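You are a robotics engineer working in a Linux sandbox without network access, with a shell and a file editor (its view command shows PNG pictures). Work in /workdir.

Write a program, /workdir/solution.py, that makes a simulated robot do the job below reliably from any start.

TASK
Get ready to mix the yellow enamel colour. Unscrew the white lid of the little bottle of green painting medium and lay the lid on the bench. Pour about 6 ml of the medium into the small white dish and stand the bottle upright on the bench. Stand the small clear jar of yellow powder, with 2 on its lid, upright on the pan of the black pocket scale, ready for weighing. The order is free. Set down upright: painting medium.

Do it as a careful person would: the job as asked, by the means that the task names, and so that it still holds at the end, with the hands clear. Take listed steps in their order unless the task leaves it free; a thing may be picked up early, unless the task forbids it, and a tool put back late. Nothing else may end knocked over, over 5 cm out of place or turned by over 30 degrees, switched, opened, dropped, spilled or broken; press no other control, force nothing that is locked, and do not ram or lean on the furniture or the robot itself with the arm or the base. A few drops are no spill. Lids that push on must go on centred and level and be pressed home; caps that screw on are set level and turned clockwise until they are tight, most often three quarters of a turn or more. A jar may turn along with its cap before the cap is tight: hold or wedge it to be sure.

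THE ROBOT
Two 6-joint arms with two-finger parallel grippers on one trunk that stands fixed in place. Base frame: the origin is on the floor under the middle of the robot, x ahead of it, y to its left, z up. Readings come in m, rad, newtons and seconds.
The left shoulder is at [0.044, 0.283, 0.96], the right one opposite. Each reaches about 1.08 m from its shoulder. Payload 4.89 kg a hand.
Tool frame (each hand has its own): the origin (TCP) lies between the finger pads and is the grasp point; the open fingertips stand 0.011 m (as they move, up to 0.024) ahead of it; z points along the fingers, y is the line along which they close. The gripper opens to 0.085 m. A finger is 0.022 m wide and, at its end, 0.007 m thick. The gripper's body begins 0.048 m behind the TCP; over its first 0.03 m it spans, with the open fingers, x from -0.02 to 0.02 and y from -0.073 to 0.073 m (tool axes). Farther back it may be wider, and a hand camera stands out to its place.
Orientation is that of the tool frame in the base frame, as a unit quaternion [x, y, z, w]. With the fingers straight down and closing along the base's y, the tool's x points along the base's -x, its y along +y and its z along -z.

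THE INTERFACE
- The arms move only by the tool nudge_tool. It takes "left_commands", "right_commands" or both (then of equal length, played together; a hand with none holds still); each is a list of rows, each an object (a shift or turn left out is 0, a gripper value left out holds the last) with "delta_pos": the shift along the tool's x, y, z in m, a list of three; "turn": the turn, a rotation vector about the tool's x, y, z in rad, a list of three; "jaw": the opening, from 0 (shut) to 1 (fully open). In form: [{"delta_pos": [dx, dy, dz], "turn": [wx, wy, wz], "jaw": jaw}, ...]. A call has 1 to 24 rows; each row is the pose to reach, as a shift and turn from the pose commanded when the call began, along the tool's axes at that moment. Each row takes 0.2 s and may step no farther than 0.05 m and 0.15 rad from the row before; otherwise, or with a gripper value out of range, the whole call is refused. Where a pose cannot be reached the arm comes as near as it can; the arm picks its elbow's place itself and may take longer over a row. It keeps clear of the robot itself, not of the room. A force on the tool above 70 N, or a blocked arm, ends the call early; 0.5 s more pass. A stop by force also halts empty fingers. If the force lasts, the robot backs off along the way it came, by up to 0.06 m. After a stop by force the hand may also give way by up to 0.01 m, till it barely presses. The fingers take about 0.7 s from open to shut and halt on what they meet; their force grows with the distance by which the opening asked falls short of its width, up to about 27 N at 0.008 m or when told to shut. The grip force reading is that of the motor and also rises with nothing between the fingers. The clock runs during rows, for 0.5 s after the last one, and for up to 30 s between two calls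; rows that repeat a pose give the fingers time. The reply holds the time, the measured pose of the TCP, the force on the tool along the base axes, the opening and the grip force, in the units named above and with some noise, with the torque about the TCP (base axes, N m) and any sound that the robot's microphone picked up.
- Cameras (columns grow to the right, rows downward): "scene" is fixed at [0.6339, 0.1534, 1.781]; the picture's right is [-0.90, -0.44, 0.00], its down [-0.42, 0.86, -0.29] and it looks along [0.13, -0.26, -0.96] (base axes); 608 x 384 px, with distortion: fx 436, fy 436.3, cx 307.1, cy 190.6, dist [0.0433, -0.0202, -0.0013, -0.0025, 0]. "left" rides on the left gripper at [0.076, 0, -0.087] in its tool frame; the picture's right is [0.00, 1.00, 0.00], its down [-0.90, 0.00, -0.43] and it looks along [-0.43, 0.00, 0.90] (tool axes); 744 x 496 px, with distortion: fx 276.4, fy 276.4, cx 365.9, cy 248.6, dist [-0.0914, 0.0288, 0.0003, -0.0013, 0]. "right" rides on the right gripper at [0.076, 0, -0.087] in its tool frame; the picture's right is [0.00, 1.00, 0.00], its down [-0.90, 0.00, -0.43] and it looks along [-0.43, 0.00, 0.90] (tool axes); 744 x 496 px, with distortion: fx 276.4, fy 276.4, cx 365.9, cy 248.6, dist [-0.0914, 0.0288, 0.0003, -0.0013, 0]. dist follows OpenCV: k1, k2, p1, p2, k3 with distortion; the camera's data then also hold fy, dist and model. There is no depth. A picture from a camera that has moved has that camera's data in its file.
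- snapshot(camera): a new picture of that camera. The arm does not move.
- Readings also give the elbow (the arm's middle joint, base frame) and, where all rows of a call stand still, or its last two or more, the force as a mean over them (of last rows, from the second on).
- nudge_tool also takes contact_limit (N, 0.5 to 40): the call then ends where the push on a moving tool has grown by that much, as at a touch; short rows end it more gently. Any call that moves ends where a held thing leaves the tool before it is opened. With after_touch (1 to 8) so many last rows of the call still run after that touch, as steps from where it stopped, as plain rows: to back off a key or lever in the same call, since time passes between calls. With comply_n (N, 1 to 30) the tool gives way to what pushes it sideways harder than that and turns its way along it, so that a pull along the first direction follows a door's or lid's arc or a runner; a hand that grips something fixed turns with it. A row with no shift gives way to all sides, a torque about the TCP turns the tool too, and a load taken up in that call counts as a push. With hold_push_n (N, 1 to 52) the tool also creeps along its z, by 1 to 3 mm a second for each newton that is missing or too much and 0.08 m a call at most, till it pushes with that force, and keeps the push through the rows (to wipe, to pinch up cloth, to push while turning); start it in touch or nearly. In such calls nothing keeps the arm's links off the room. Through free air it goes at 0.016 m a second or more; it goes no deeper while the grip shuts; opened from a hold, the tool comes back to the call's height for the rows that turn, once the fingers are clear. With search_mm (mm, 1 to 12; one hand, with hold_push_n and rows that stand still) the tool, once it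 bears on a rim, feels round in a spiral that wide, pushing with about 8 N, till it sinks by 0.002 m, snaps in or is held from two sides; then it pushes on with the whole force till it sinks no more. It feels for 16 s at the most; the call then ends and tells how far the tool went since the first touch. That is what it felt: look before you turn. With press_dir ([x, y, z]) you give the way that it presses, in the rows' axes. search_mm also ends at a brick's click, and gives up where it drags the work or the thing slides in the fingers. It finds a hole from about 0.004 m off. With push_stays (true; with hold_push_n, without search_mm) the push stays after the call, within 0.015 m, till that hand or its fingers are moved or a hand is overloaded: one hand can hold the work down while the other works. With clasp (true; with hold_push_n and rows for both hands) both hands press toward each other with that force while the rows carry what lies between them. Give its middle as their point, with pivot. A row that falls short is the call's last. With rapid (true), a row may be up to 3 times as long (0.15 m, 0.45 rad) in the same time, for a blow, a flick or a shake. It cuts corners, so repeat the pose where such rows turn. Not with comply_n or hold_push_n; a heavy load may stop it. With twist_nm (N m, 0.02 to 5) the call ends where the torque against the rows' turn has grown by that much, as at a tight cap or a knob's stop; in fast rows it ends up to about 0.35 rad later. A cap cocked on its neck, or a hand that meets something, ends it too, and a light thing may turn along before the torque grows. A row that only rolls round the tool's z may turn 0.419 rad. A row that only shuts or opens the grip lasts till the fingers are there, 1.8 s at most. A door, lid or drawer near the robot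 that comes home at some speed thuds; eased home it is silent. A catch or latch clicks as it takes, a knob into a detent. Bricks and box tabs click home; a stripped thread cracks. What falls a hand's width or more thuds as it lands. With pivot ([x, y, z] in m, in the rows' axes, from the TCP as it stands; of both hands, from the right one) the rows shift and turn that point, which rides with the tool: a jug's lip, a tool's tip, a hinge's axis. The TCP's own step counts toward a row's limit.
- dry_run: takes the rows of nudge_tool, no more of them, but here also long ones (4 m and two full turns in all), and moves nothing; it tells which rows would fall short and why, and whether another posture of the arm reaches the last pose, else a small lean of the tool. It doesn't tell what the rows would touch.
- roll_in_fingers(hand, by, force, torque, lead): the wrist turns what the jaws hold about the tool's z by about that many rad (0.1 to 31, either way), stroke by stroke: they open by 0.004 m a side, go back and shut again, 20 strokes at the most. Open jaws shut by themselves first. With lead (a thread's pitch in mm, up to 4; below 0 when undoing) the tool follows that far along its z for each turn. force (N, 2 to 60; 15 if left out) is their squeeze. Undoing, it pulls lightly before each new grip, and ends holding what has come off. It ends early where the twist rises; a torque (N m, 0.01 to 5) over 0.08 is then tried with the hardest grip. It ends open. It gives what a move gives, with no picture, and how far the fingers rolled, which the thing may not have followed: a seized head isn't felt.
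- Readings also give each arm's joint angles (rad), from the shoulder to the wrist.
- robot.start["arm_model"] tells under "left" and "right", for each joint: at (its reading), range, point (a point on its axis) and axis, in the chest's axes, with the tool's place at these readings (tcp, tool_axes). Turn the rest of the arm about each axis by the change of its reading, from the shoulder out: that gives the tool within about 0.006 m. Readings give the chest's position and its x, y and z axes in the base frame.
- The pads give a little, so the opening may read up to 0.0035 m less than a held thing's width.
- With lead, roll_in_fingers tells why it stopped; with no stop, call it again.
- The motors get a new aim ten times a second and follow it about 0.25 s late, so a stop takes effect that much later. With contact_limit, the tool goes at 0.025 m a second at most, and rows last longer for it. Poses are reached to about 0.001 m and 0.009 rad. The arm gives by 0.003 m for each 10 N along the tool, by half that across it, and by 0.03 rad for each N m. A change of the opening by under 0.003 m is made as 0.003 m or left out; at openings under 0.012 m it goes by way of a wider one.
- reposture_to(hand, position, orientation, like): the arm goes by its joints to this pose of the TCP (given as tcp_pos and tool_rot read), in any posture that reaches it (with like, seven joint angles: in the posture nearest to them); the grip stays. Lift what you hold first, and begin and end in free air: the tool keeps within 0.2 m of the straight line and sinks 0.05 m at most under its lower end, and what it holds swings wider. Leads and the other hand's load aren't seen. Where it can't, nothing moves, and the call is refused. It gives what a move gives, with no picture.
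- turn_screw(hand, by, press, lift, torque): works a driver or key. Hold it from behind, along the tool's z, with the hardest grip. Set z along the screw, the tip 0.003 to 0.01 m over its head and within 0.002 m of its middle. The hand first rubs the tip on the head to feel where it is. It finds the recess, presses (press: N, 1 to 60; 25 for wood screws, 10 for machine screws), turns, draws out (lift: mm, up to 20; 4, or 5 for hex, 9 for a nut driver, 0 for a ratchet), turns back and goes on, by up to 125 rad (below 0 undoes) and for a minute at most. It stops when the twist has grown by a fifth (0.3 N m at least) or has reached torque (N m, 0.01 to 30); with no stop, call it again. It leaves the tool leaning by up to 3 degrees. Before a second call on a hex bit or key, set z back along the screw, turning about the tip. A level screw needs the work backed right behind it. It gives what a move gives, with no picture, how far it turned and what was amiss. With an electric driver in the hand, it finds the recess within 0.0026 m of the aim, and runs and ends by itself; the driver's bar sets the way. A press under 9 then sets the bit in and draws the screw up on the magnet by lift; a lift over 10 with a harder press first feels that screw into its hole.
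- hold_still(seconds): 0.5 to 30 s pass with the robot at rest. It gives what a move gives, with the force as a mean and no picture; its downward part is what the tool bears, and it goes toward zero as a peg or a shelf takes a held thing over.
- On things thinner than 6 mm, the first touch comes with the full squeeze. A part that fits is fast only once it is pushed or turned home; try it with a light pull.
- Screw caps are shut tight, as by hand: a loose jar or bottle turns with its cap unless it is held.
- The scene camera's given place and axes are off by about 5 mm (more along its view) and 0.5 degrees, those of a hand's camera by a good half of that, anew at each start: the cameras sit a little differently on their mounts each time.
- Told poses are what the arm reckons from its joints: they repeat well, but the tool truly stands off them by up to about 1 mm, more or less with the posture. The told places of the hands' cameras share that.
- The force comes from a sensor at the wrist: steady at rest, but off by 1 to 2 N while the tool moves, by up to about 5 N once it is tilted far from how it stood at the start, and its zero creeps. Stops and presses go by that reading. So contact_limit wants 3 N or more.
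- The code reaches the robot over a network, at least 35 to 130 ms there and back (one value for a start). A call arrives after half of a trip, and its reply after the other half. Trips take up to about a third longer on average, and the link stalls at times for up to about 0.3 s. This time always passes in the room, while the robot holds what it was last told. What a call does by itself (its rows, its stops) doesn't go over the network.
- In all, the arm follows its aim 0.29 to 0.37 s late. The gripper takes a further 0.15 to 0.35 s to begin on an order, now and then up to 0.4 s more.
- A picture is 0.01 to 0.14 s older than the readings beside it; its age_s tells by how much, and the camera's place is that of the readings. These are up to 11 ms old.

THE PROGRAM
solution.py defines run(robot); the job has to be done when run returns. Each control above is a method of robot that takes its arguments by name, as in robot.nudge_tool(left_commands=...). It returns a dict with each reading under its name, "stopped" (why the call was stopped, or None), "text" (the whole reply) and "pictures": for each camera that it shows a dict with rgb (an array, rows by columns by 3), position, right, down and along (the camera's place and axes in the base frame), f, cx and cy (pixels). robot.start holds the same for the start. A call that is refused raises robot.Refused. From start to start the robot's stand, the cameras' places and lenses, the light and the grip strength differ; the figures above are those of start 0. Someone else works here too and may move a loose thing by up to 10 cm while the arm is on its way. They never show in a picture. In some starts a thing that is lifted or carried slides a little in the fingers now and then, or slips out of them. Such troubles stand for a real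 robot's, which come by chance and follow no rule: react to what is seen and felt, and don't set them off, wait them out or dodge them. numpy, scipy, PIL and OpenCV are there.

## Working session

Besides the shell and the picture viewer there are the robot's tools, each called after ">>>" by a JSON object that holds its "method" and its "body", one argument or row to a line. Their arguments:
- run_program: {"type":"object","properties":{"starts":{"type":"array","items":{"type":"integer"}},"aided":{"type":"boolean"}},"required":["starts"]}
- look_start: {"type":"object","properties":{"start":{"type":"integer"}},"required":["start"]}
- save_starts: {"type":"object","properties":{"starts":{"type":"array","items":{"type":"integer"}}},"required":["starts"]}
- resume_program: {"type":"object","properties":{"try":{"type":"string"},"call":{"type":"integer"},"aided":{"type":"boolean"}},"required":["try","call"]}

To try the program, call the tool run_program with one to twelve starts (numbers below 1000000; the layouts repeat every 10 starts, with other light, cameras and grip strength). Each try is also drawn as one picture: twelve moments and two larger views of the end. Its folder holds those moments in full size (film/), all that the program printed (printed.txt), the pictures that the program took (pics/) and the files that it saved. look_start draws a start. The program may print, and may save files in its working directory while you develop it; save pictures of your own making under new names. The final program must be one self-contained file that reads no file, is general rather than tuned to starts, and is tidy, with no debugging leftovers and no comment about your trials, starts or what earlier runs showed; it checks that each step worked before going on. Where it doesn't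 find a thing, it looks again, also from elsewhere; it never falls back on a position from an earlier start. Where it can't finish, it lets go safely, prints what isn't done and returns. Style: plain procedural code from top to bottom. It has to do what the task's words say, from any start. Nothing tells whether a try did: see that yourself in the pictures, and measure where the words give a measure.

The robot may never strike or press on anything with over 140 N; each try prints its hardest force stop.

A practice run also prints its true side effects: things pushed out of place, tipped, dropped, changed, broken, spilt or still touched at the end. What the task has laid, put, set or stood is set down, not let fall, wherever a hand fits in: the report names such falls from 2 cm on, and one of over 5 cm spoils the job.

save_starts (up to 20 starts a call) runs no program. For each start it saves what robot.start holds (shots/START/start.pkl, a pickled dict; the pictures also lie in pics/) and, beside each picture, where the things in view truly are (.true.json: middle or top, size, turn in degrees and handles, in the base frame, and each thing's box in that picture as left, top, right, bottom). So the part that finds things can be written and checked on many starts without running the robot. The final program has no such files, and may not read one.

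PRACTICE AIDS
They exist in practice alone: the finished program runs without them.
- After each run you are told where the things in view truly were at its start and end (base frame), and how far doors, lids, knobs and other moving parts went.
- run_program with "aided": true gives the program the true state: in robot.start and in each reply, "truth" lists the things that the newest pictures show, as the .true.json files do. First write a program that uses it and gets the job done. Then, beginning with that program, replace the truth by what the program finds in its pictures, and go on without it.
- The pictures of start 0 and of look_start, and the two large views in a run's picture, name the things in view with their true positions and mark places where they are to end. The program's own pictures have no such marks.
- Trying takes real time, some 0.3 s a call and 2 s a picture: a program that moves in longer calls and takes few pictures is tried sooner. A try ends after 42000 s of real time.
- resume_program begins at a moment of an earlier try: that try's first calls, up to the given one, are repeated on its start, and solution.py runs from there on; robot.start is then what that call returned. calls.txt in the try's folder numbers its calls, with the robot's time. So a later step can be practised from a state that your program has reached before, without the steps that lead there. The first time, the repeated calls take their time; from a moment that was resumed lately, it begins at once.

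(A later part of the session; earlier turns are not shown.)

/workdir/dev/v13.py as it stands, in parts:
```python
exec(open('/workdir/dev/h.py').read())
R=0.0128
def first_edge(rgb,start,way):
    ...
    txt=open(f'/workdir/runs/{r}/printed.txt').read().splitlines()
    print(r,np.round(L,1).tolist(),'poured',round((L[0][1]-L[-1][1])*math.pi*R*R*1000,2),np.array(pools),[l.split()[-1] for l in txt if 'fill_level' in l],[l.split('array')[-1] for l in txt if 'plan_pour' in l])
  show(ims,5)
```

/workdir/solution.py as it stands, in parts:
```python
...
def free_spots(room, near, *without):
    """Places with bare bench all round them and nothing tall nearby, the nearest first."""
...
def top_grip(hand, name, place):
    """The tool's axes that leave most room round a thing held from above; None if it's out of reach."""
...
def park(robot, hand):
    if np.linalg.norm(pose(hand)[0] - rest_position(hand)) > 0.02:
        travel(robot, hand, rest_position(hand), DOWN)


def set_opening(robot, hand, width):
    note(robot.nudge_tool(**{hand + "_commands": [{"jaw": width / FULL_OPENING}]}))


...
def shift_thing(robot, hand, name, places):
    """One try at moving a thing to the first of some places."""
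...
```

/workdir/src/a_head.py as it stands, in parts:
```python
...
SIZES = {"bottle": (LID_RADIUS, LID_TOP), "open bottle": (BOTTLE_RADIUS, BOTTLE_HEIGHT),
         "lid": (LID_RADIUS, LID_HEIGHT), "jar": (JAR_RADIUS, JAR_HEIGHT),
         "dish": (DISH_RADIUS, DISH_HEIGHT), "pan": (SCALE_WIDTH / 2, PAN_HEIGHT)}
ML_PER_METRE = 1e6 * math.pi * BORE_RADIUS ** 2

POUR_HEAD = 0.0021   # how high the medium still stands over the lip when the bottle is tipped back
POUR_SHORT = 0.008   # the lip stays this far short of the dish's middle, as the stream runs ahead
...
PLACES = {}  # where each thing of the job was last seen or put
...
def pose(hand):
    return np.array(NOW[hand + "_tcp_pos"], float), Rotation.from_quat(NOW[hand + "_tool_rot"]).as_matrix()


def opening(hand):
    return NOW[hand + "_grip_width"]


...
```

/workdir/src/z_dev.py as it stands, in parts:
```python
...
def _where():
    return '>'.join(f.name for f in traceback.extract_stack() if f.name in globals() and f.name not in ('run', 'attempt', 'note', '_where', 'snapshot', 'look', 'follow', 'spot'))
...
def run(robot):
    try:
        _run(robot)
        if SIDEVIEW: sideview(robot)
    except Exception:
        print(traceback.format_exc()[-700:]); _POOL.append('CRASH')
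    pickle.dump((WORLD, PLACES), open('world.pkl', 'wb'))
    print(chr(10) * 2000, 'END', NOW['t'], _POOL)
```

>>> {"method": "run_program", "body": {
  "starts": [20,21,22,23,24,25],
  "aided": true
}}

```text
start 20: the program ran to its end; ended at 377 s after 187 calls; force stops 0; side effects: none; picture: runs/025_start20/film.png
truly, at the start (base frame, m): painting medium bottle middle [0.75, 0.03, 0.825], turned -90.0 degrees; white mixing dish middle [0.85, -0.11, 0.81], turned -90.0 degrees; work bench top [0.93, 0.2, 0.8], turned -90.0 degrees; yellow powder jar middle [0.831, 0.167, 0.809], turned -90.0 degrees; scale pan top [0.735, -0.33, 0.819], turned -90.0 degrees; sky blue paint pot lid middle [0.715, -0.172, 0.827], turned -90.0 degrees; mixing spatula middle [0.668, 0.097, 0.804], turned -92.0 degrees; leaf green paint pot lid middle [0.715, -0.116, 0.827], turned -90.0 degrees; powder spoon middle [0.7, 0.101, 0.803], turned -86.0 degrees; sky blue paint pot middle [0.715, -0.172, 0.815], turned -90.0 degrees; red paint pot lid middle [0.715, -0.06, 0.827], turned -90.0 degrees; leaf green paint pot middle [0.715, -0.116, 0.815], turned -90.0 degrees; painting medium bottle lid middle [0.75, 0.03, 0.846], turned -90.0 degrees; red paint pot middle [0.715, -0.06, 0.815], turned -90.0 degrees; pocket scale middle [0.755, -0.33, 0.809], turned -90.0 degrees; scale tare key middle [0.801, -0.298, 0.815], slid to -0.0 (shut 0.0, open 0.002)
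truly, at the end (base frame, m): painting medium bottle middle [0.748, 0.029, 0.825], turned -89.0 degrees; white mixing dish middle [0.85, -0.11, 0.81], turned -90.0 degrees; work bench top [0.93, 0.2, 0.8], turned -90.0 degrees; yellow powder jar middle [0.73, -0.33, 0.828], turned -89.0 degrees; scale pan top [0.735, -0.33, 0.819], turned -90.0 degrees; distilled water bottle lid middle [0.695, -0.59, 0.93], turned -90.0 degrees; jar lid middle [0.73, -0.33, 0.834], turned -89.0 degrees; distilled water bottle middle [0.695, -0.59, 0.867], turned -90.0 degrees; firing timer middle [0.73, -0.47, 0.81], turned -90.0 degrees; timer dial middle [0.746, -0.481, 0.827], turned to 0.0 degrees (shut 0.0, open 300.0); timer start key middle [0.758, -0.446, 0.819], slid to -0.0 (shut 0.0, open 0.002); pocket scale middle [0.755, -0.33, 0.809], turned -90.0 degrees; sky blue paint pot lid middle [0.715, -0.172, 0.827], turned -90.0 degrees; scale power key middle [0.801, -0.362, 0.815], slid to -0.0 (shut 0.0, open 0.002); sky blue paint pot middle [0.715, -0.172, 0.815], turned -90.0 degrees
truly, parts that move: scale tare key slides from 0 (shut) to 2 (open) mm: -0 at the start, -0 to -0 on the way, -0 at the end; scale power key slides from 0 (shut) to 2 (open) mm: -0 at the start, -0 to -0 on the way, -0 at the end; timer start key slides from 0 (shut) to 2 (open) mm: -0 at the start, -0 to -0 on the way, -0 at the end; timer dial turns from 0 (shut) to 300 (open) degrees: 0 at the start, 0 to 0 on the way, 0 at the end
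0268 0.7992] 1 0.008
337.4 fill_level 25.8
337.4 gauge (True, array([0.7472, 0.0289, 0.7992]), np.float64(25.8))
347.8 #30 dish OK 0.70 [ 0.8495 -0.11    0.7992] 1 0.015
350.3 #31 dish OK 0.68 [ 0.849  -0.1095  0.7992] 1 0.015
350.3 pool_volume 4.93
354.7 #32 dish OK 0.74 [ 0.8495 -0.11    0.7992] 1 0.015
354.7 pool_volume 5.10
361.0 #33 dish OK 0.77 [ 0.8495 -0.1095  0.7992] 1 0.015
361.0 pool_volume 5.28
365.3 attempt True



















































































































































































































































































































































































































































































































































































































































































































































































































































































































































































































































































































































































































































































































































































































































































































































































































































































































































































































































































































































































































































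




























 END 377.1 [True, True, True, 'L37.5', 'L25.8', 4.93, 5.1, 5.28, True]

start 21: the program ran to its end; ended at 365 s after 175 calls; force stops 0; side effects: none; picture: runs/025_start21/film.png
truly, at the start (base frame, m): painting medium bottle middle [0.65, 0.03, 0.825], turned -90.0 degrees; white mixing dish middle [0.75, -0.11, 0.81], turned -90.0 degrees; work bench top [0.83, 0.2, 0.8], turned -90.0 degrees; yellow powder jar middle [0.731, 0.167, 0.809], turned -90.0 degrees; scale pan top [0.635, -0.33, 0.819], turned -90.0 degrees; sky blue paint pot lid middle [0.615, -0.172, 0.827], turned -90.0 degrees; leaf green paint pot lid middle [0.615, -0.116, 0.827], turned -90.0 degrees; sky blue paint pot middle [0.615, -0.172, 0.815], turned -90.0 degrees; leaf green paint pot middle [0.615, -0.116, 0.815], turned -90.0 degrees; red paint pot lid middle [0.615, -0.06, 0.827], turned -90.0 degrees; mixing spatula middle [0.568, 0.097, 0.804], turned -92.0 degrees; red paint pot middle [0.615, -0.06, 0.815], turned -90.0 degrees; powder spoon middle [0.6, 0.101, 0.803], turned -86.0 degrees; pocket scale middle [0.655, -0.33, 0.809], turned -90.0 degrees; painting medium bottle lid middle [0.65, 0.03, 0.846], turned -90.0 degrees; scale tare key middle [0.701, -0.298, 0.815], slid to -0.0 (shut 0.0, open 0.002)
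truly, at the end (base frame, m): painting medium bottle middle [0.649, 0.029, 0.825], turned -89.0 degrees; white mixing dish middle [0.75, -0.11, 0.81], turned -90.0 degrees; work bench top [0.83, 0.2, 0.8], turned -90.0 degrees; yellow powder jar middle [0.634, -0.33, 0.828], turned -90.0 degrees; scale pan top [0.635, -0.33, 0.819], turned -90.0 degrees; distilled water bottle lid middle [0.595, -0.59, 0.93], turned -90.0 degrees; jar lid middle [0.634, -0.33, 0.834], turned -90.0 degrees; distilled water bottle middle [0.595, -0.59, 0.867], turned -90.0 degrees; timer dial middle [0.646, -0.481, 0.827], turned to 0.0 degrees (shut 0.0, open 300.0); firing timer middle [0.63, -0.47, 0.81], turned -90.0 degrees; timer start key middle [0.658, -0.446, 0.819], slid to -0.0 (shut 0.0, open 0.002); pocket scale middle [0.655, -0.33, 0.809], turned -90.0 degrees; scale power key middle [0.701, -0.362, 0.815], slid to -0.0 (shut 0.0, open 0.002); sky blue paint pot lid middle [0.615, -0.172, 0.827], turned -90.0 degrees; scale tare key middle [0.701, -0.298, 0.815], slid to -0.0 (shut 0.0, open 0.002); clear flux jar lid middle [0.74, 0.515, 0.839], turned -90.0 degrees
truly, parts that move: scale tare key slides from 0 (shut) to 2 (open) mm: -0 at the start, -0 to -0 on the way, -0 at the end; scale power key slides from 0 (shut) to 2 (open) mm: -0 at the start, -0 to -0 on the way, -0 at the end; timer start key slides from 0 (shut) to 2 (open) mm: -0 at the start, -0 to -0 on the way, -0 at the end; timer dial turns from 0 (shut) to 300 (open) degrees: 0 at the start, 0 to 0 on the way, 0 at the end
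0.028  0.8006] 1 0.008
325.2 fill_level 24.8
325.2 gauge (True, array([0.6481, 0.0299, 0.8006]), np.float64(24.8))
335.4 #28 dish OK 0.84 [ 0.7495 -0.109   0.8006] 1 0.015
338.1 #29 dish OK 0.84 [ 0.749  -0.1095  0.8006] 1 0.015
338.1 pool_volume 6.00
342.8 #30 dish OK 0.87 [ 0.749  -0.1095  0.8006] 1 0.015
342.8 pool_volume 6.00
349.2 #31 dish OK 0.86 [ 0.7495 -0.1095  0.8006] 1 0.015
349.2 pool_volume 6.00
353.3 attempt True

















































































































































































































































































































































































































































































































































































































































































































































































































































































































































































































































































































































































































































































































































































































































































































































































































































































































































































































































































































































































































































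






























 END 365.0 [True, True, True, 'L36.8', 'L24.8', 6.0, 6.0, 6.0, True]

start 22: the program ran to its end; ended at 383 s after 188 calls; force stops 0; side effects: none; picture: runs/025_start22/film.png
truly, at the start (base frame, m): painting medium bottle middle [0.7, 0.08, 0.825], turned -90.0 degrees; white mixing dish middle [0.8, -0.06, 0.81], turned -90.0 degrees; work bench top [0.88, 0.25, 0.8], turned -90.0 degrees; yellow powder jar middle [0.781, 0.217, 0.809], turned -90.0 degrees; scale pan top [0.685, -0.28, 0.819], turned -90.0 degrees; sky blue paint pot lid middle [0.665, -0.122, 0.827], turned -90.0 degrees; leaf green paint pot lid middle [0.665, -0.066, 0.827], turned -90.0 degrees; sky blue paint pot middle [0.665, -0.122, 0.815], turned -90.0 degrees; leaf green paint pot middle [0.665, -0.066, 0.815], turned -90.0 degrees; red paint pot lid middle [0.665, -0.01, 0.827], turned -90.0 degrees; scale tare key middle [0.751, -0.248, 0.815], slid to -0.0 (shut 0.0, open 0.002); pocket scale middle [0.705, -0.28, 0.809], turned -90.0 degrees; blue mixing dish middle [0.775, -0.125, 0.81], turned -90.0 degrees; red paint pot middle [0.665, -0.01, 0.815], turned -90.0 degrees; scale power key middle [0.751, -0.312, 0.815], slid to -0.0 (shut 0.0, open 0.002); painting medium bottle lid middle [0.7, 0.08, 0.846], turned -90.0 degrees
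truly, at the end (base frame, m): painting medium bottle middle [0.7, 0.081, 0.825], turned -91.0 degrees; white mixing dish middle [0.8, -0.06, 0.81], turned -90.0 degrees; work bench top [0.88, 0.25, 0.8], turned -90.0 degrees; yellow powder jar middle [0.68, -0.28, 0.828], turned -91.0 degrees; scale pan top [0.685, -0.28, 0.819], turned -90.0 degrees; distilled water bottle lid middle [0.645, -0.54, 0.93], turned -90.0 degrees; distilled water bottle middle [0.645, -0.54, 0.867], turned -90.0 degrees; timer dial middle [0.696, -0.431, 0.827], turned to 0.0 degrees (shut 0.0, open 300.0); jar lid middle [0.68, -0.28, 0.834], turned -91.0 degrees; firing timer middle [0.68, -0.42, 0.81], turned -90.0 degrees; timer start key middle [0.708, -0.396, 0.819], slid to -0.0 (shut 0.0, open 0.002); pocket scale middle [0.705, -0.28, 0.809], turned -90.0 degrees; mixing spatula middle [0.618, 0.147, 0.804], turned -92.0 degrees; powder spoon middle [0.65, 0.151, 0.803], turned -86.0 degrees; scale power key middle [0.751, -0.312, 0.815], slid to -0.0 (shut 0.0, open 0.002); sponge middle [0.75, -0.53, 0.816]
truly, parts that move: scale tare key slides from 0 (shut) to 2 (open) mm: -0 at the start, -0 to -0 on the way, -0 at the end; scale power key slides from 0 (shut) to 2 (open) mm: -0 at the start, -0 to -0 on the way, -0 at the end; timer start key slides from 0 (shut) to 2 (open) mm: -0 at the start, -0 to -0 on the way, -0 at the end; timer dial turns from 0 (shut) to 300 (open) degrees: 0 at the start, 0 to 0 on the way, 0 at the end
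779 0.7998] 1 0.008
342.6 fill_level 25.6
342.6 gauge (True, array([0.6994, 0.0794, 0.7998]), np.float64(25.6))
352.9 #30 dish OK 0.75 [ 0.8    -0.06    0.7998] 1 0.015
355.6 #31 dish OK 0.78 [ 0.8    -0.0595  0.7998] 1 0.015
355.6 pool_volume 5.28
360.1 #32 dish OK 0.81 [ 0.8    -0.06    0.7998] 1 0.015
360.1 pool_volume 5.63
366.4 #33 dish OK 0.81 [ 0.8005 -0.06    0.7998] 1 0.015
366.4 pool_volume 5.63
370.9 attempt True




















































































































































































































































































































































































































































































































































































































































































































































































































































































































































































































































































































































































































































































































































































































































































































































































































































































































































































































































































































































































































































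



























 END 383.3 [True, True, True, 'L37.3', 'L25.6', 5.28, 5.63, 5.63, True]

start 23: the program ran to its end; ended at 386 s after 189 calls; force stops 0; side effects: none; picture: runs/025_start23/film.png
truly, at the start (base frame, m): painting medium bottle middle [0.75, 0.03, 0.825], turned -90.0 degrees; white mixing dish middle [0.85, -0.11, 0.81], turned -90.0 degrees; work bench top [0.93, 0.2, 0.8], turned -90.0 degrees; yellow powder jar middle [0.831, 0.167, 0.809], turned -90.0 degrees; scale pan top [0.735, -0.33, 0.819], turned -90.0 degrees; sky blue paint pot lid middle [0.715, -0.172, 0.827], turned -90.0 degrees; leaf green paint pot lid middle [0.715, -0.116, 0.827], turned -90.0 degrees; sky blue paint pot middle [0.715, -0.172, 0.815], turned -90.0 degrees; leaf green paint pot middle [0.715, -0.116, 0.815], turned -90.0 degrees; red paint pot lid middle [0.715, -0.06, 0.827], turned -90.0 degrees; pocket scale middle [0.755, -0.33, 0.809], turned -90.0 degrees; red paint pot middle [0.715, -0.06, 0.815], turned -90.0 degrees; scale tare key middle [0.801, -0.298, 0.815], slid to -0.0 (shut 0.0, open 0.002); blue mixing dish middle [0.825, -0.175, 0.81], turned -90.0 degrees; scale power key middle [0.801, -0.362, 0.815], slid to -0.0 (shut 0.0, open 0.002); painting medium bottle lid middle [0.75, 0.03, 0.846], turned -90.0 degrees
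truly, at the end (base frame, m): painting medium bottle middle [0.75, 0.03, 0.825], turned -90.0 degrees; white mixing dish middle [0.85, -0.11, 0.81], turned -90.0 degrees; work bench top [0.93, 0.2, 0.8], turned -90.0 degrees; yellow powder jar middle [0.731, -0.331, 0.828], turned -90.0 degrees; scale pan top [0.735, -0.33, 0.819], turned -90.0 degrees; distilled water bottle lid middle [0.695, -0.59, 0.93], turned -90.0 degrees; jar lid middle [0.731, -0.331, 0.834], turned -90.0 degrees; distilled water bottle middle [0.695, -0.59, 0.867], turned -90.0 degrees; firing timer middle [0.73, -0.47, 0.81], turned -90.0 degrees; timer dial middle [0.746, -0.481, 0.827], turned to 0.0 degrees (shut 0.0, open 300.0); timer start key middle [0.758, -0.446, 0.819], slid to -0.0 (shut 0.0, open 0.002); pocket scale middle [0.755, -0.33, 0.809], turned -90.0 degrees; sky blue paint pot lid middle [0.715, -0.172, 0.827], turned -90.0 degrees; scale power key middle [0.801, -0.362, 0.815], slid to -0.0 (shut 0.0, open 0.002); sky blue paint pot middle [0.715, -0.172, 0.815], turned -90.0 degrees
truly, parts that move: scale tare key slides from 0 (shut) to 2 (open) mm: -0 at the start, -0 to -0 on the way, -0 at the end; scale power key slides from 0 (shut) to 2 (open) mm: -0 at the start, -0 to -0 on the way, -0 at the end; timer start key slides from 0 (shut) to 2 (open) mm: -0 at the start, -0 to -0 on the way, -0 at the end; timer dial turns from 0 (shut) to 300 (open) degrees: 0 at the start, 0 to 0 on the way, 0 at the end
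288 0.8008] 1 0.008
346.6 fill_level 24.9
346.6 gauge (True, array([0.7503, 0.0303, 0.8008]), np.float64(24.9))
356.8 #30 dish OK 0.84 [ 0.85   -0.1095  0.8008] 1 0.015
359.4 #31 dish OK 0.83 [ 0.85   -0.1095  0.8008] 1 0.015
359.4 pool_volume 5.63
363.8 #32 dish OK 0.86 [ 0.85   -0.1095  0.8008] 1 0.015
363.8 pool_volume 5.82
370.0 #33 dish OK 0.86 [ 0.8505 -0.1095  0.8008] 1 0.015
370.0 pool_volume 5.82
374.4 attempt True




















































































































































































































































































































































































































































































































































































































































































































































































































































































































































































































































































































































































































































































































































































































































































































































































































































































































































































































































































































































































































































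



























 END 386.4 [True, True, True, 'L36.9', 'L24.9', 5.63, 5.82, 5.82, True]

start 24: the program ran to its end; ended at 344 s after 175 calls; force stops 0; side effects: none; picture: runs/025_start24/film.png
truly, at the start (base frame, m): painting medium bottle middle [0.65, 0.03, 0.825], turned -90.0 degrees; white mixing dish middle [0.75, -0.11, 0.81], turned -90.0 degrees; work bench top [0.83, 0.2, 0.8], turned -90.0 degrees; yellow powder jar middle [0.731, 0.167, 0.809], turned -90.0 degrees; scale pan top [0.635, -0.33, 0.819], turned -90.0 degrees; sky blue paint pot lid middle [0.615, -0.172, 0.827], turned -90.0 degrees; leaf green paint pot lid middle [0.615, -0.116, 0.827], turned -90.0 degrees; sky blue paint pot middle [0.615, -0.172, 0.815], turned -90.0 degrees; leaf green paint pot middle [0.615, -0.116, 0.815], turned -90.0 degrees; red paint pot lid middle [0.615, -0.06, 0.827], turned -90.0 degrees; mixing spatula middle [0.568, 0.097, 0.804], turned -92.0 degrees; powder spoon middle [0.6, 0.101, 0.803], turned -86.0 degrees; pocket scale middle [0.655, -0.33, 0.809], turned -90.0 degrees; red paint pot middle [0.615, -0.06, 0.815], turned -90.0 degrees; scale tare key middle [0.701, -0.298, 0.815], slid to -0.0 (shut 0.0, open 0.002); painting medium bottle lid middle [0.65, 0.03, 0.846], turned -90.0 degrees
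truly, at the end (base frame, m): painting medium bottle middle [0.651, 0.031, 0.825], turned -89.0 degrees; white mixing dish middle [0.75, -0.11, 0.81], turned -90.0 degrees; work bench top [0.83, 0.2, 0.8], turned -90.0 degrees; yellow powder jar middle [0.635, -0.33, 0.828], turned -87.0 degrees; scale pan top [0.635, -0.33, 0.819], turned -90.0 degrees; distilled water bottle lid middle [0.595, -0.59, 0.93], turned -90.0 degrees; jar lid middle [0.635, -0.33, 0.834], turned -87.0 degrees; distilled water bottle middle [0.595, -0.59, 0.867], turned -90.0 degrees; timer dial middle [0.646, -0.481, 0.827], turned to 0.0 degrees (shut 0.0, open 300.0); firing timer middle [0.63, -0.47, 0.81], turned -90.0 degrees; timer start key middle [0.658, -0.446, 0.819], slid to -0.0 (shut 0.0, open 0.002); pocket scale middle [0.655, -0.33, 0.809], turned -90.0 degrees; scale power key middle [0.701, -0.362, 0.815], slid to -0.0 (shut 0.0, open 0.002); sky blue paint pot lid middle [0.615, -0.172, 0.827], turned -90.0 degrees; scale tare key middle [0.701, -0.298, 0.815], slid to -0.0 (shut 0.0, open 0.002); clear flux jar lid middle [0.74, 0.515, 0.839], turned -90.0 degrees
truly, parts that move: scale tare key slides from 0 (shut) to 2 (open) mm: -0 at the start, -0 to -0 on the way, -0 at the end; scale power key slides from 0 (shut) to 2 (open) mm: -0 at the start, -0 to -0 on the way, -0 at the end; timer start key slides from 0 (shut) to 2 (open) mm: -0 at the start, -0 to -0 on the way, -0 at the end; timer dial turns from 0 (shut) to 300 (open) degrees: 0 at the start, 0 to 0 on the way, 0 at the end
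281 0.7996] 1 0.008
306.4 fill_level 25.7
306.4 gauge (True, array([0.6513, 0.0308, 0.7996]), np.float64(25.7))
316.1 #28 dish OK 0.73 [ 0.7505 -0.11    0.7996] 1 0.015
318.6 #29 dish OK 0.73 [ 0.7505 -0.1095  0.7996] 1 0.015
318.6 pool_volume 5.28
322.9 #30 dish OK 0.79 [ 0.75   -0.11    0.7996] 1 0.015
322.9 pool_volume 5.63
329.0 #31 dish OK 0.77 [ 0.751  -0.11    0.7996] 1 0.015
329.0 pool_volume 5.45
332.9 attempt True




















































































































































































































































































































































































































































































































































































































































































































































































































































































































































































































































































































































































































































































































































































































































































































































































































































































































































































































































































































































































































































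



























 END 344.2 [True, True, True, 'L37.0', 'L25.7', 5.28, 5.63, 5.45, True]

start 25: the program ran to its end; ended at 379 s after 188 calls; force stops 0; side effects: none; picture: runs/025_start25/film.png
truly, at the start (base frame, m): painting medium bottle middle [0.7, 0.08, 0.825], turned -90.0 degrees; white mixing dish middle [0.8, -0.06, 0.81], turned -90.0 degrees; work bench top [0.88, 0.25, 0.8], turned -90.0 degrees; yellow powder jar middle [0.781, 0.217, 0.809], turned -90.0 degrees; scale pan top [0.685, -0.28, 0.819], turned -90.0 degrees; sky blue paint pot lid middle [0.665, -0.122, 0.827], turned -90.0 degrees; sky blue paint pot middle [0.665, -0.122, 0.815], turned -90.0 degrees; leaf green paint pot lid middle [0.665, -0.066, 0.827], turned -90.0 degrees; mixing spatula middle [0.618, 0.147, 0.804], turned -92.0 degrees; powder spoon middle [0.65, 0.151, 0.803], turned -86.0 degrees; leaf green paint pot middle [0.665, -0.066, 0.815], turned -90.0 degrees; pocket scale middle [0.705, -0.28, 0.809], turned -90.0 degrees; red paint pot lid middle [0.665, -0.01, 0.827], turned -90.0 degrees; jar lid middle [0.781, 0.217, 0.815], turned -90.0 degrees; scale tare key middle [0.751, -0.248, 0.815], slid to -0.0 (shut 0.0, open 0.002); red paint pot middle [0.665, -0.01, 0.815], turned -90.0 degrees
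truly, at the end (base frame, m): painting medium bottle middle [0.699, 0.08, 0.825], turned -90.0 degrees; white mixing dish middle [0.8, -0.06, 0.81], turned -90.0 degrees; work bench top [0.88, 0.25, 0.8], turned -90.0 degrees; yellow powder jar middle [0.681, -0.279, 0.828], turned -91.0 degrees; scale pan top [0.685, -0.28, 0.819], turned -90.0 degrees; distilled water bottle lid middle [0.645, -0.54, 0.93], turned -90.0 degrees; distilled water bottle middle [0.645, -0.54, 0.867], turned -90.0 degrees; timer dial middle [0.696, -0.431, 0.827], turned to 0.0 degrees (shut 0.0, open 300.0); firing timer middle [0.68, -0.42, 0.81], turned -90.0 degrees; jar lid middle [0.681, -0.279, 0.834], turned -91.0 degrees; timer start key middle [0.708, -0.396, 0.819], slid to -0.0 (shut 0.0, open 0.002); pocket scale middle [0.705, -0.28, 0.809], turned -90.0 degrees; mixing spatula middle [0.618, 0.147, 0.804], turned -92.0 degrees; powder spoon middle [0.65, 0.151, 0.803], turned -86.0 degrees; scale power key middle [0.751, -0.312, 0.815], slid to -0.0 (shut 0.0, open 0.002); sponge middle [0.75, -0.53, 0.816]
truly, parts that move: scale tare key slides from 0 (shut) to 2 (open) mm: -0 at the start, -0 to -0 on the way, -0 at the end; scale power key slides from 0 (shut) to 2 (open) mm: -0 at the start, -0 to -0 on the way, -0 at the end; timer start key slides from 0 (shut) to 2 (open) mm: -0 at the start, -0 to -0 on the way, -0 at the end; timer dial turns from 0 (shut) to 300 (open) degrees: 0 at the start, 0 to 0 on the way, 0 at the end
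789 0.8002] 1 0.008
339.6 fill_level 25.7
339.6 gauge (True, array([0.6995, 0.0804, 0.8002]), np.float64(25.7))
349.7 #30 dish OK 0.81 [ 0.799  -0.059   0.8002] 1 0.015
352.2 #31 dish OK 0.80 [ 0.7985 -0.0595  0.8002] 1 0.015
352.2 pool_volume 5.28
356.6 #32 dish OK 0.83 [ 0.7995 -0.0595  0.8002] 1 0.015
356.6 pool_volume 5.45
362.8 #33 dish OK 0.84 [ 0.799  -0.0585  0.8002] 1 0.015
362.8 pool_volume 5.45
367.1 attempt True




















































































































































































































































































































































































































































































































































































































































































































































































































































































































































































































































































































































































































































































































































































































































































































































































































































































































































































































































































































































































































































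



























 END 379.3 [True, True, True, 'L37.0', 'L25.7', 5.28, 5.45, 5.45, True]
```

```bash
cd /workdir; sed -i 's/^R=0.0128/R=0.0125/' dev/v13.py; sed -i "s/,\[l.split()\[-1\] for l in txt if 'fill_level' in l\]/,[l.split()[-1] for l in txt if 'fill_level' in l][1:]/" dev/v13.py; python3 dev/v13.py 025; grep -h "STOP\|SOUND\| NO \|Not done" runs/025*/printed.txt | cut -c1-200; grep "tip_bottle" runs/025*/printed.txt | cut -c1-200
```

```text
025_start20 [[1.8, 36.3, 24.6], [2.2, 24.6, 24.5]] poured 5.72 [4.93 4.93 5.1 ] ['37.5', '37.4', '37.3', '25.7', '25.8'] ['([43.8, 67.6]))']
025_start21 [[0.9, 35.7, 25.1], [1.2, 22.1, 24.9]] poured 6.68 [6.   6.   6.19] ['36.8', '36.9', '36.9', '24.8', '24.8'] ['([45.5, 68.2]))']
025_start22 [[1.2, 35.5, 24.9], [1.4, 23.9, 24.7]] poured 5.69 [5.45 5.45 5.63] ['37.3', '37.5', '37.7', '26.1', '25.6'] ['([44.3, 67.8]))']
025_start23 [[1.7, 35.9, 24.6], [2.0, 22.1, 24.5]] poured 6.75 [5.63 5.82 5.28] ['36.9', '37.2', '36.9', '24.8', '24.9'] ['([45.2, 68.1]))']
025_start24 [[2.4, 36.5, 24.5], [2.4, 25.3, 24.5]] poured 5.47 [5.28 5.45 5.1 ] ['37.0', '37.3', '36.8', '25.4', '25.7'] ['([45., 68.]))']
025_start25 [[0.5, 34.9, 24.8], [0.7, 24.1, 24.6]] poured 5.3 [5.28 5.28 4.75] ['37.0', '37.1', '37.0', '25.3', '25.7'] ['([45., 68.]))']
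```

View /workdir/pics/m.png

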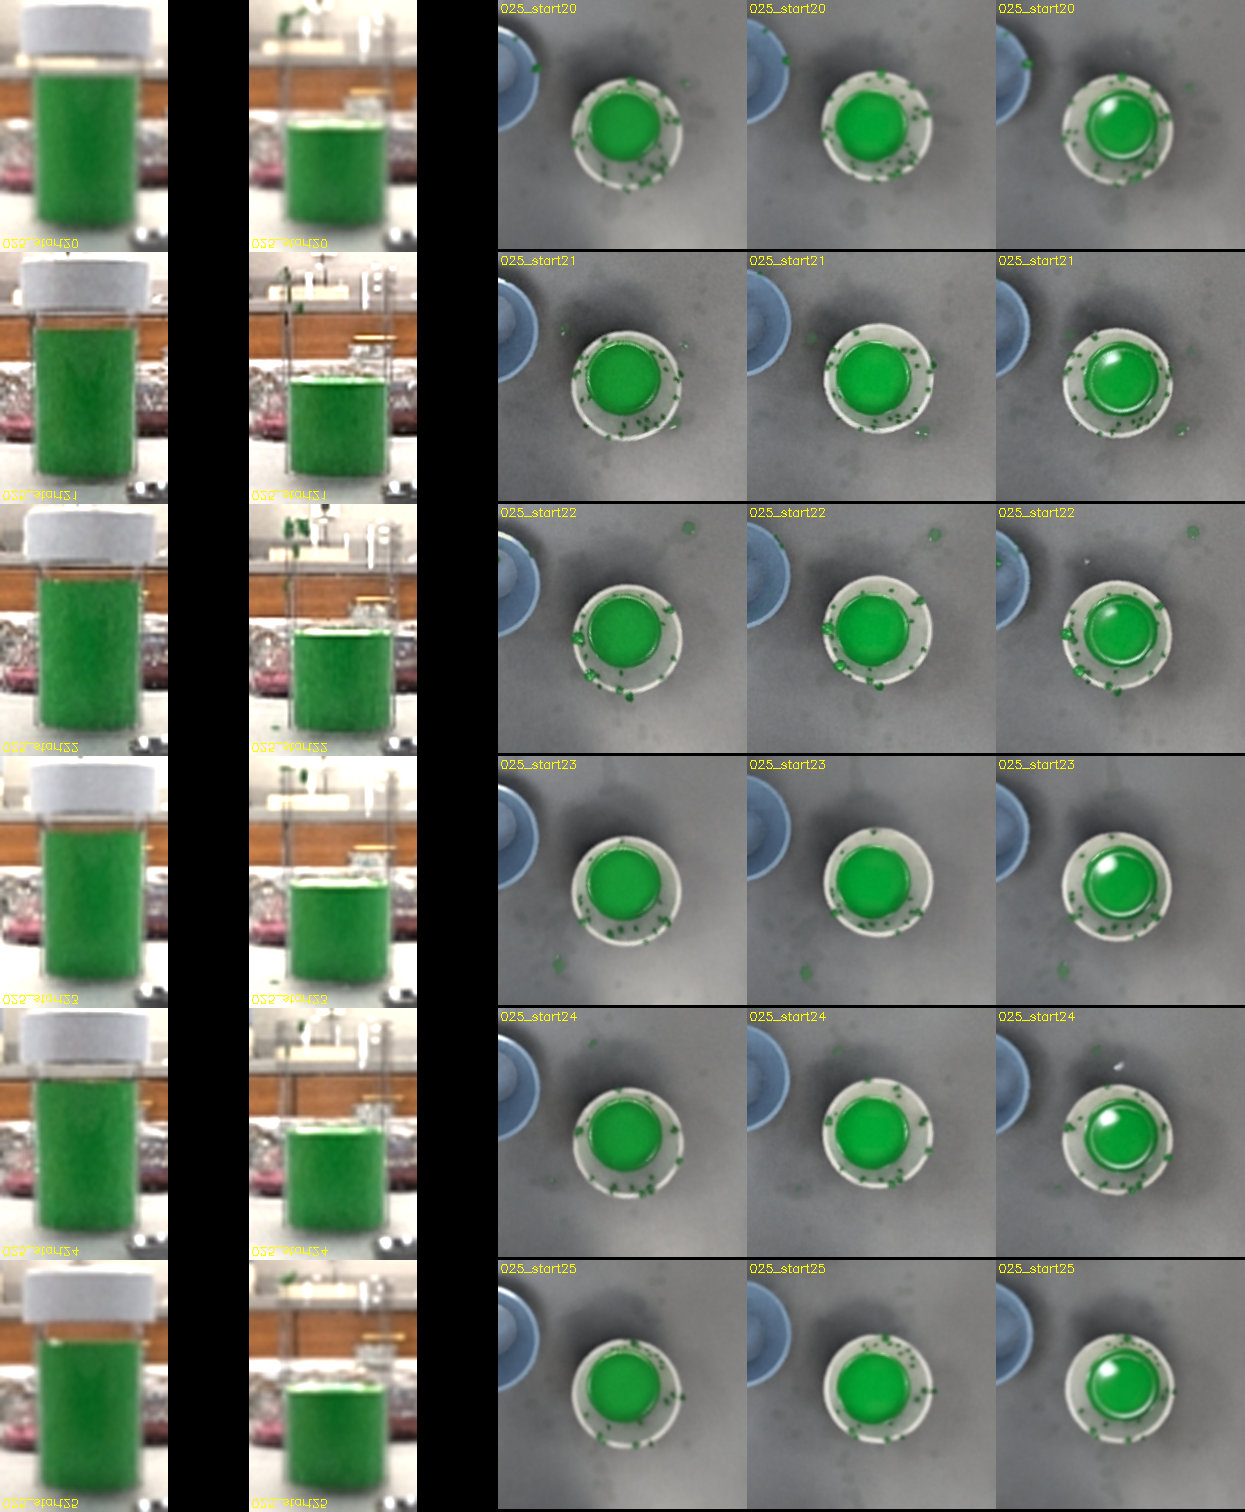

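```bash
cd /workdir; sed -i 's/^POUR_HEAD = 0.0021 /POUR_HEAD = 0.0025 /' src/a_head.py; grep -n ^POUR_HEAD src/a_head.py; sed -i 's/chr(10) \* 2000/chr(10) * 2600/' src/z_dev.py; cat > dev/x3.py <<'EOF'

# ---- injected faults (development only)
MOVES, DROPS, UNDER = {}, {}, 0
_survey2 = survey
def survey(robot):
    _survey2(robot)
    old = dict(PLACES)
    for name, (hand, d) in MOVES.items():
        room = SIZES[name][0] + 0.004
        shift_thing(robot, hand, name, (p for p in free_spots(room, PLACES[name] + np.array(d), name) if top_grip(hand, name, p) is not None))
        print('INJECT moved', name, old[name], PLACES[name]); park(robot, hand)
    PLACES.update(old)
_follow2 = follow
def follow(robot, hand, poses, **options):
    fr = sys._getframe(1); who = fr.f_code.co_name
    name = fr.f_locals.get('name') if who == 'carry_over' else 'open bottle' if who == 'carry_bottle' else None
    if DROPS.get(name) and 'survey' not in _where():
        share = DROPS[name].pop(0)
        if share is not None:
            _follow2(robot, hand, poses[:max(2, int(len(poses) * share))], **options)
            print('INJECT drop', name, pose(hand)[0])
            set_opening(robot, hand, opening(hand) + 0.008); set_opening(robot, hand, 0)
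            print('   opening', opening(hand))
            return False
    return _follow2(robot, hand, poses, **options)
_tilt2 = tilt_for
def tilt_for(level, head):
    return _tilt2(level + (UNDER / ML_PER_METRE if head else 0), head)
EOF
cat > dev/bx.sh <<'EOF'
#!/bin/bash
cd /workdir; cat src/[a-z]_*.py dev/x3.py > solution.py; echo "$1" >> solution.py; python3 -m py_compile solution.py && echo built
EOF
chmod +x dev/bx.sh; dev/bx.sh 'MOVES={"jar":("left",[-0.07,0.05,0]),"bottle":("left",[0.04,-0.07,0]),"dish":("right",[0.06,0.02,0])}; UNDER=1.8'
```

```text
32:POUR_HEAD = 0.0025   # how high the medium still stands over the lip when the bottle is tipped back
built
```

>>> {"method": "run_program", "body": {
  "starts": [20,21],
  "aided": true
}}

```text
start 20: the program ran to its end; ended at 301 s after 152 calls; force stops 0; side effects: dish white was pushed out of place; picture: runs/026_start20/film.png
truly, at the start (base frame, m): painting medium bottle middle [0.75, 0.03, 0.825], turned -90.0 degrees; white mixing dish middle [0.85, -0.11, 0.81], turned -90.0 degrees; work bench top [0.93, 0.2, 0.8], turned -90.0 degrees; yellow powder jar middle [0.831, 0.167, 0.809], turned -90.0 degrees; scale pan top [0.735, -0.33, 0.819], turned -90.0 degrees; sky blue paint pot lid middle [0.715, -0.172, 0.827], turned -90.0 degrees; mixing spatula middle [0.668, 0.097, 0.804], turned -92.0 degrees; leaf green paint pot lid middle [0.715, -0.116, 0.827], turned -90.0 degrees; powder spoon middle [0.7, 0.101, 0.803], turned -86.0 degrees; sky blue paint pot middle [0.715, -0.172, 0.815], turned -90.0 degrees; red paint pot lid middle [0.715, -0.06, 0.827], turned -90.0 degrees; leaf green paint pot middle [0.715, -0.116, 0.815], turned -90.0 degrees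; painting medium bottle lid middle [0.75, 0.03, 0.846], turned -90.0 degrees; red paint pot middle [0.715, -0.06, 0.815], turned -90.0 degrees; pocket scale middle [0.755, -0.33, 0.809], turned -90.0 degrees; scale tare key middle [0.801, -0.298, 0.815], slid to -0.0 (shut 0.0, open 0.002)
truly, at the end (base frame, m): painting medium bottle middle [0.844, -0.05, 0.825], turned -89.0 degrees; white mixing dish middle [0.88, -0.066, 0.81], turned -107.0 degrees; work bench top [0.93, 0.2, 0.8], turned -90.0 degrees; yellow powder jar middle [0.833, -0.045, 0.861], turned -112.0 degrees; scale pan top [0.735, -0.33, 0.819], turned -90.0 degrees; distilled water bottle lid middle [0.695, -0.59, 0.93], turned -90.0 degrees; distilled water bottle middle [0.695, -0.59, 0.867], turned -90.0 degrees; firing timer middle [0.73, -0.47, 0.81], turned -90.0 degrees; timer dial middle [0.746, -0.481, 0.827], turned to 0.0 degrees (shut 0.0, open 300.0); timer start key middle [0.758, -0.446, 0.819], slid to -0.0 (shut 0.0, open 0.002); pocket scale middle [0.755, -0.33, 0.809], turned -90.0 degrees; sky blue paint pot lid middle [0.715, -0.172, 0.827], turned -90.0 degrees; scale power key middle [0.801, -0.362, 0.815], slid to -0.0 (shut 0.0, open 0.002); sky blue paint pot middle [0.715, -0.172, 0.815], turned -90.0 degrees
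truly, parts that move: scale tare key slides from 0 (shut) to 2 (open) mm: -0 at the start, -0 to -0 on the way, -0 at the end; scale power key slides from 0 (shut) to 2 (open) mm: -0 at the start, -0 to -0 on the way, -0 at the end; timer start key slides from 0 (shut) to 2 (open) mm: -0 at the start, -0 to -0 on the way, -0 at the end; timer dial turns from 0 (shut) to 300 (open) degrees: 0 at the start, 0 to 0 on the way, 0 at the end





































































































































































































































































































































































































































































































































































































































































































































































































































































































































































































































































































































































































































































































































































































































































































































































































































































































































































































































































































































































































































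



















































































































































































































































































































































































































































































 END 301.3 [True, False, True, True, False, True, True, False, True, True]

start 21: the program ran to its end; ended at 842 s after 428 calls; force stops 1, the hardest at 70 N; side effects: none; picture: runs/026_start21/film.png
truly, at the start (base frame, m): painting medium bottle middle [0.65, 0.03, 0.825], turned -90.0 degrees; white mixing dish middle [0.75, -0.11, 0.81], turned -90.0 degrees; work bench top [0.83, 0.2, 0.8], turned -90.0 degrees; yellow powder jar middle [0.731, 0.167, 0.809], turned -90.0 degrees; scale pan top [0.635, -0.33, 0.819], turned -90.0 degrees; sky blue paint pot lid middle [0.615, -0.172, 0.827], turned -90.0 degrees; leaf green paint pot lid middle [0.615, -0.116, 0.827], turned -90.0 degrees; sky blue paint pot middle [0.615, -0.172, 0.815], turned -90.0 degrees; leaf green paint pot middle [0.615, -0.116, 0.815], turned -90.0 degrees; red paint pot lid middle [0.615, -0.06, 0.827], turned -90.0 degrees; mixing spatula middle [0.568, 0.097, 0.804], turned -92.0 degrees; red paint pot middle [0.615, -0.06, 0.815], turned -90.0 degrees; powder spoon middle [0.6, 0.101, 0.803], turned -86.0 degrees; pocket scale middle [0.655, -0.33, 0.809], turned -90.0 degrees; painting medium bottle lid middle [0.65, 0.03, 0.846], turned -90.0 degrees; scale tare key middle [0.701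, -0.298, 0.815], slid to -0.0 (shut 0.0, open 0.002)
truly, at the end (base frame, m): painting medium bottle middle [0.637, 0.001, 0.825], turned -92.0 degrees; white mixing dish middle [0.763, -0.063, 0.81], turned -120.0 degrees; work bench top [0.83, 0.2, 0.8], turned -90.0 degrees; yellow powder jar middle [0.636, -0.33, 0.828], turned -91.0 degrees; scale pan top [0.635, -0.33, 0.819], turned -90.0 degrees; distilled water bottle lid middle [0.595, -0.59, 0.93], turned -90.0 degrees; jar lid middle [0.636, -0.33, 0.834], turned -91.0 degrees; distilled water bottle middle [0.595, -0.59, 0.867], turned -90.0 degrees; timer dial middle [0.646, -0.481, 0.827], turned to 0.0 degrees (shut 0.0, open 300.0); firing timer middle [0.63, -0.47, 0.81], turned -90.0 degrees; timer start key middle [0.658, -0.446, 0.819], slid to -0.0 (shut 0.0, open 0.002); pocket scale middle [0.655, -0.33, 0.809], turned -90.0 degrees; scale power key middle [0.701, -0.362, 0.815], slid to -0.0 (shut 0.0, open 0.002); sky blue paint pot lid middle [0.615, -0.172, 0.827], turned -90.0 degrees; scale tare key middle [0.701, -0.298, 0.815], slid to -0.0 (shut 0.0, open 0.002); clear flux jar lid middle [0.74, 0.515, 0.839], turned -90.0 degrees
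truly, parts that move: scale tare key slides from 0 (shut) to 2 (open) mm: -0 at the start, -0 to -0 on the way, -0 at the end; scale power key slides from 0 (shut) to 2 (open) mm: -0 at the start, -0 to -0 on the way, -0 at the end; timer start key slides from 0 (shut) to 2 (open) mm: -0 at the start, -0 to -0 on the way, -0 at the end; timer dial turns from 0 (shut) to 300 (open) degrees: 0 at the start, 0 to 0 on the way, 0 at the end





































































































































































































































































































































































































































































































































































































































































































































































































































































































































































































































































































































































































































































































































































































































































































































































































































































































































































































































































































































































































































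






























































































































































































































































































 END 842.2 [True, True, True, 'L36.4', 'L36.9', 0.0, 0.0, 0.0, 'L36.4', 'L36.4', 0.0, 0.0, 0.0, 'L36.6', 'L36.6', 0.0, 0.0, 0.0, 'L36.6', 'L36.6', 0.0, 0.0, 0.0, 'L36.4', 'L36.7', 0.0, 0.0, 0.0, 'L36.7', 'L36.8', 0.0, 0.0, 0.0, 'L36.6', False, True, True]
```

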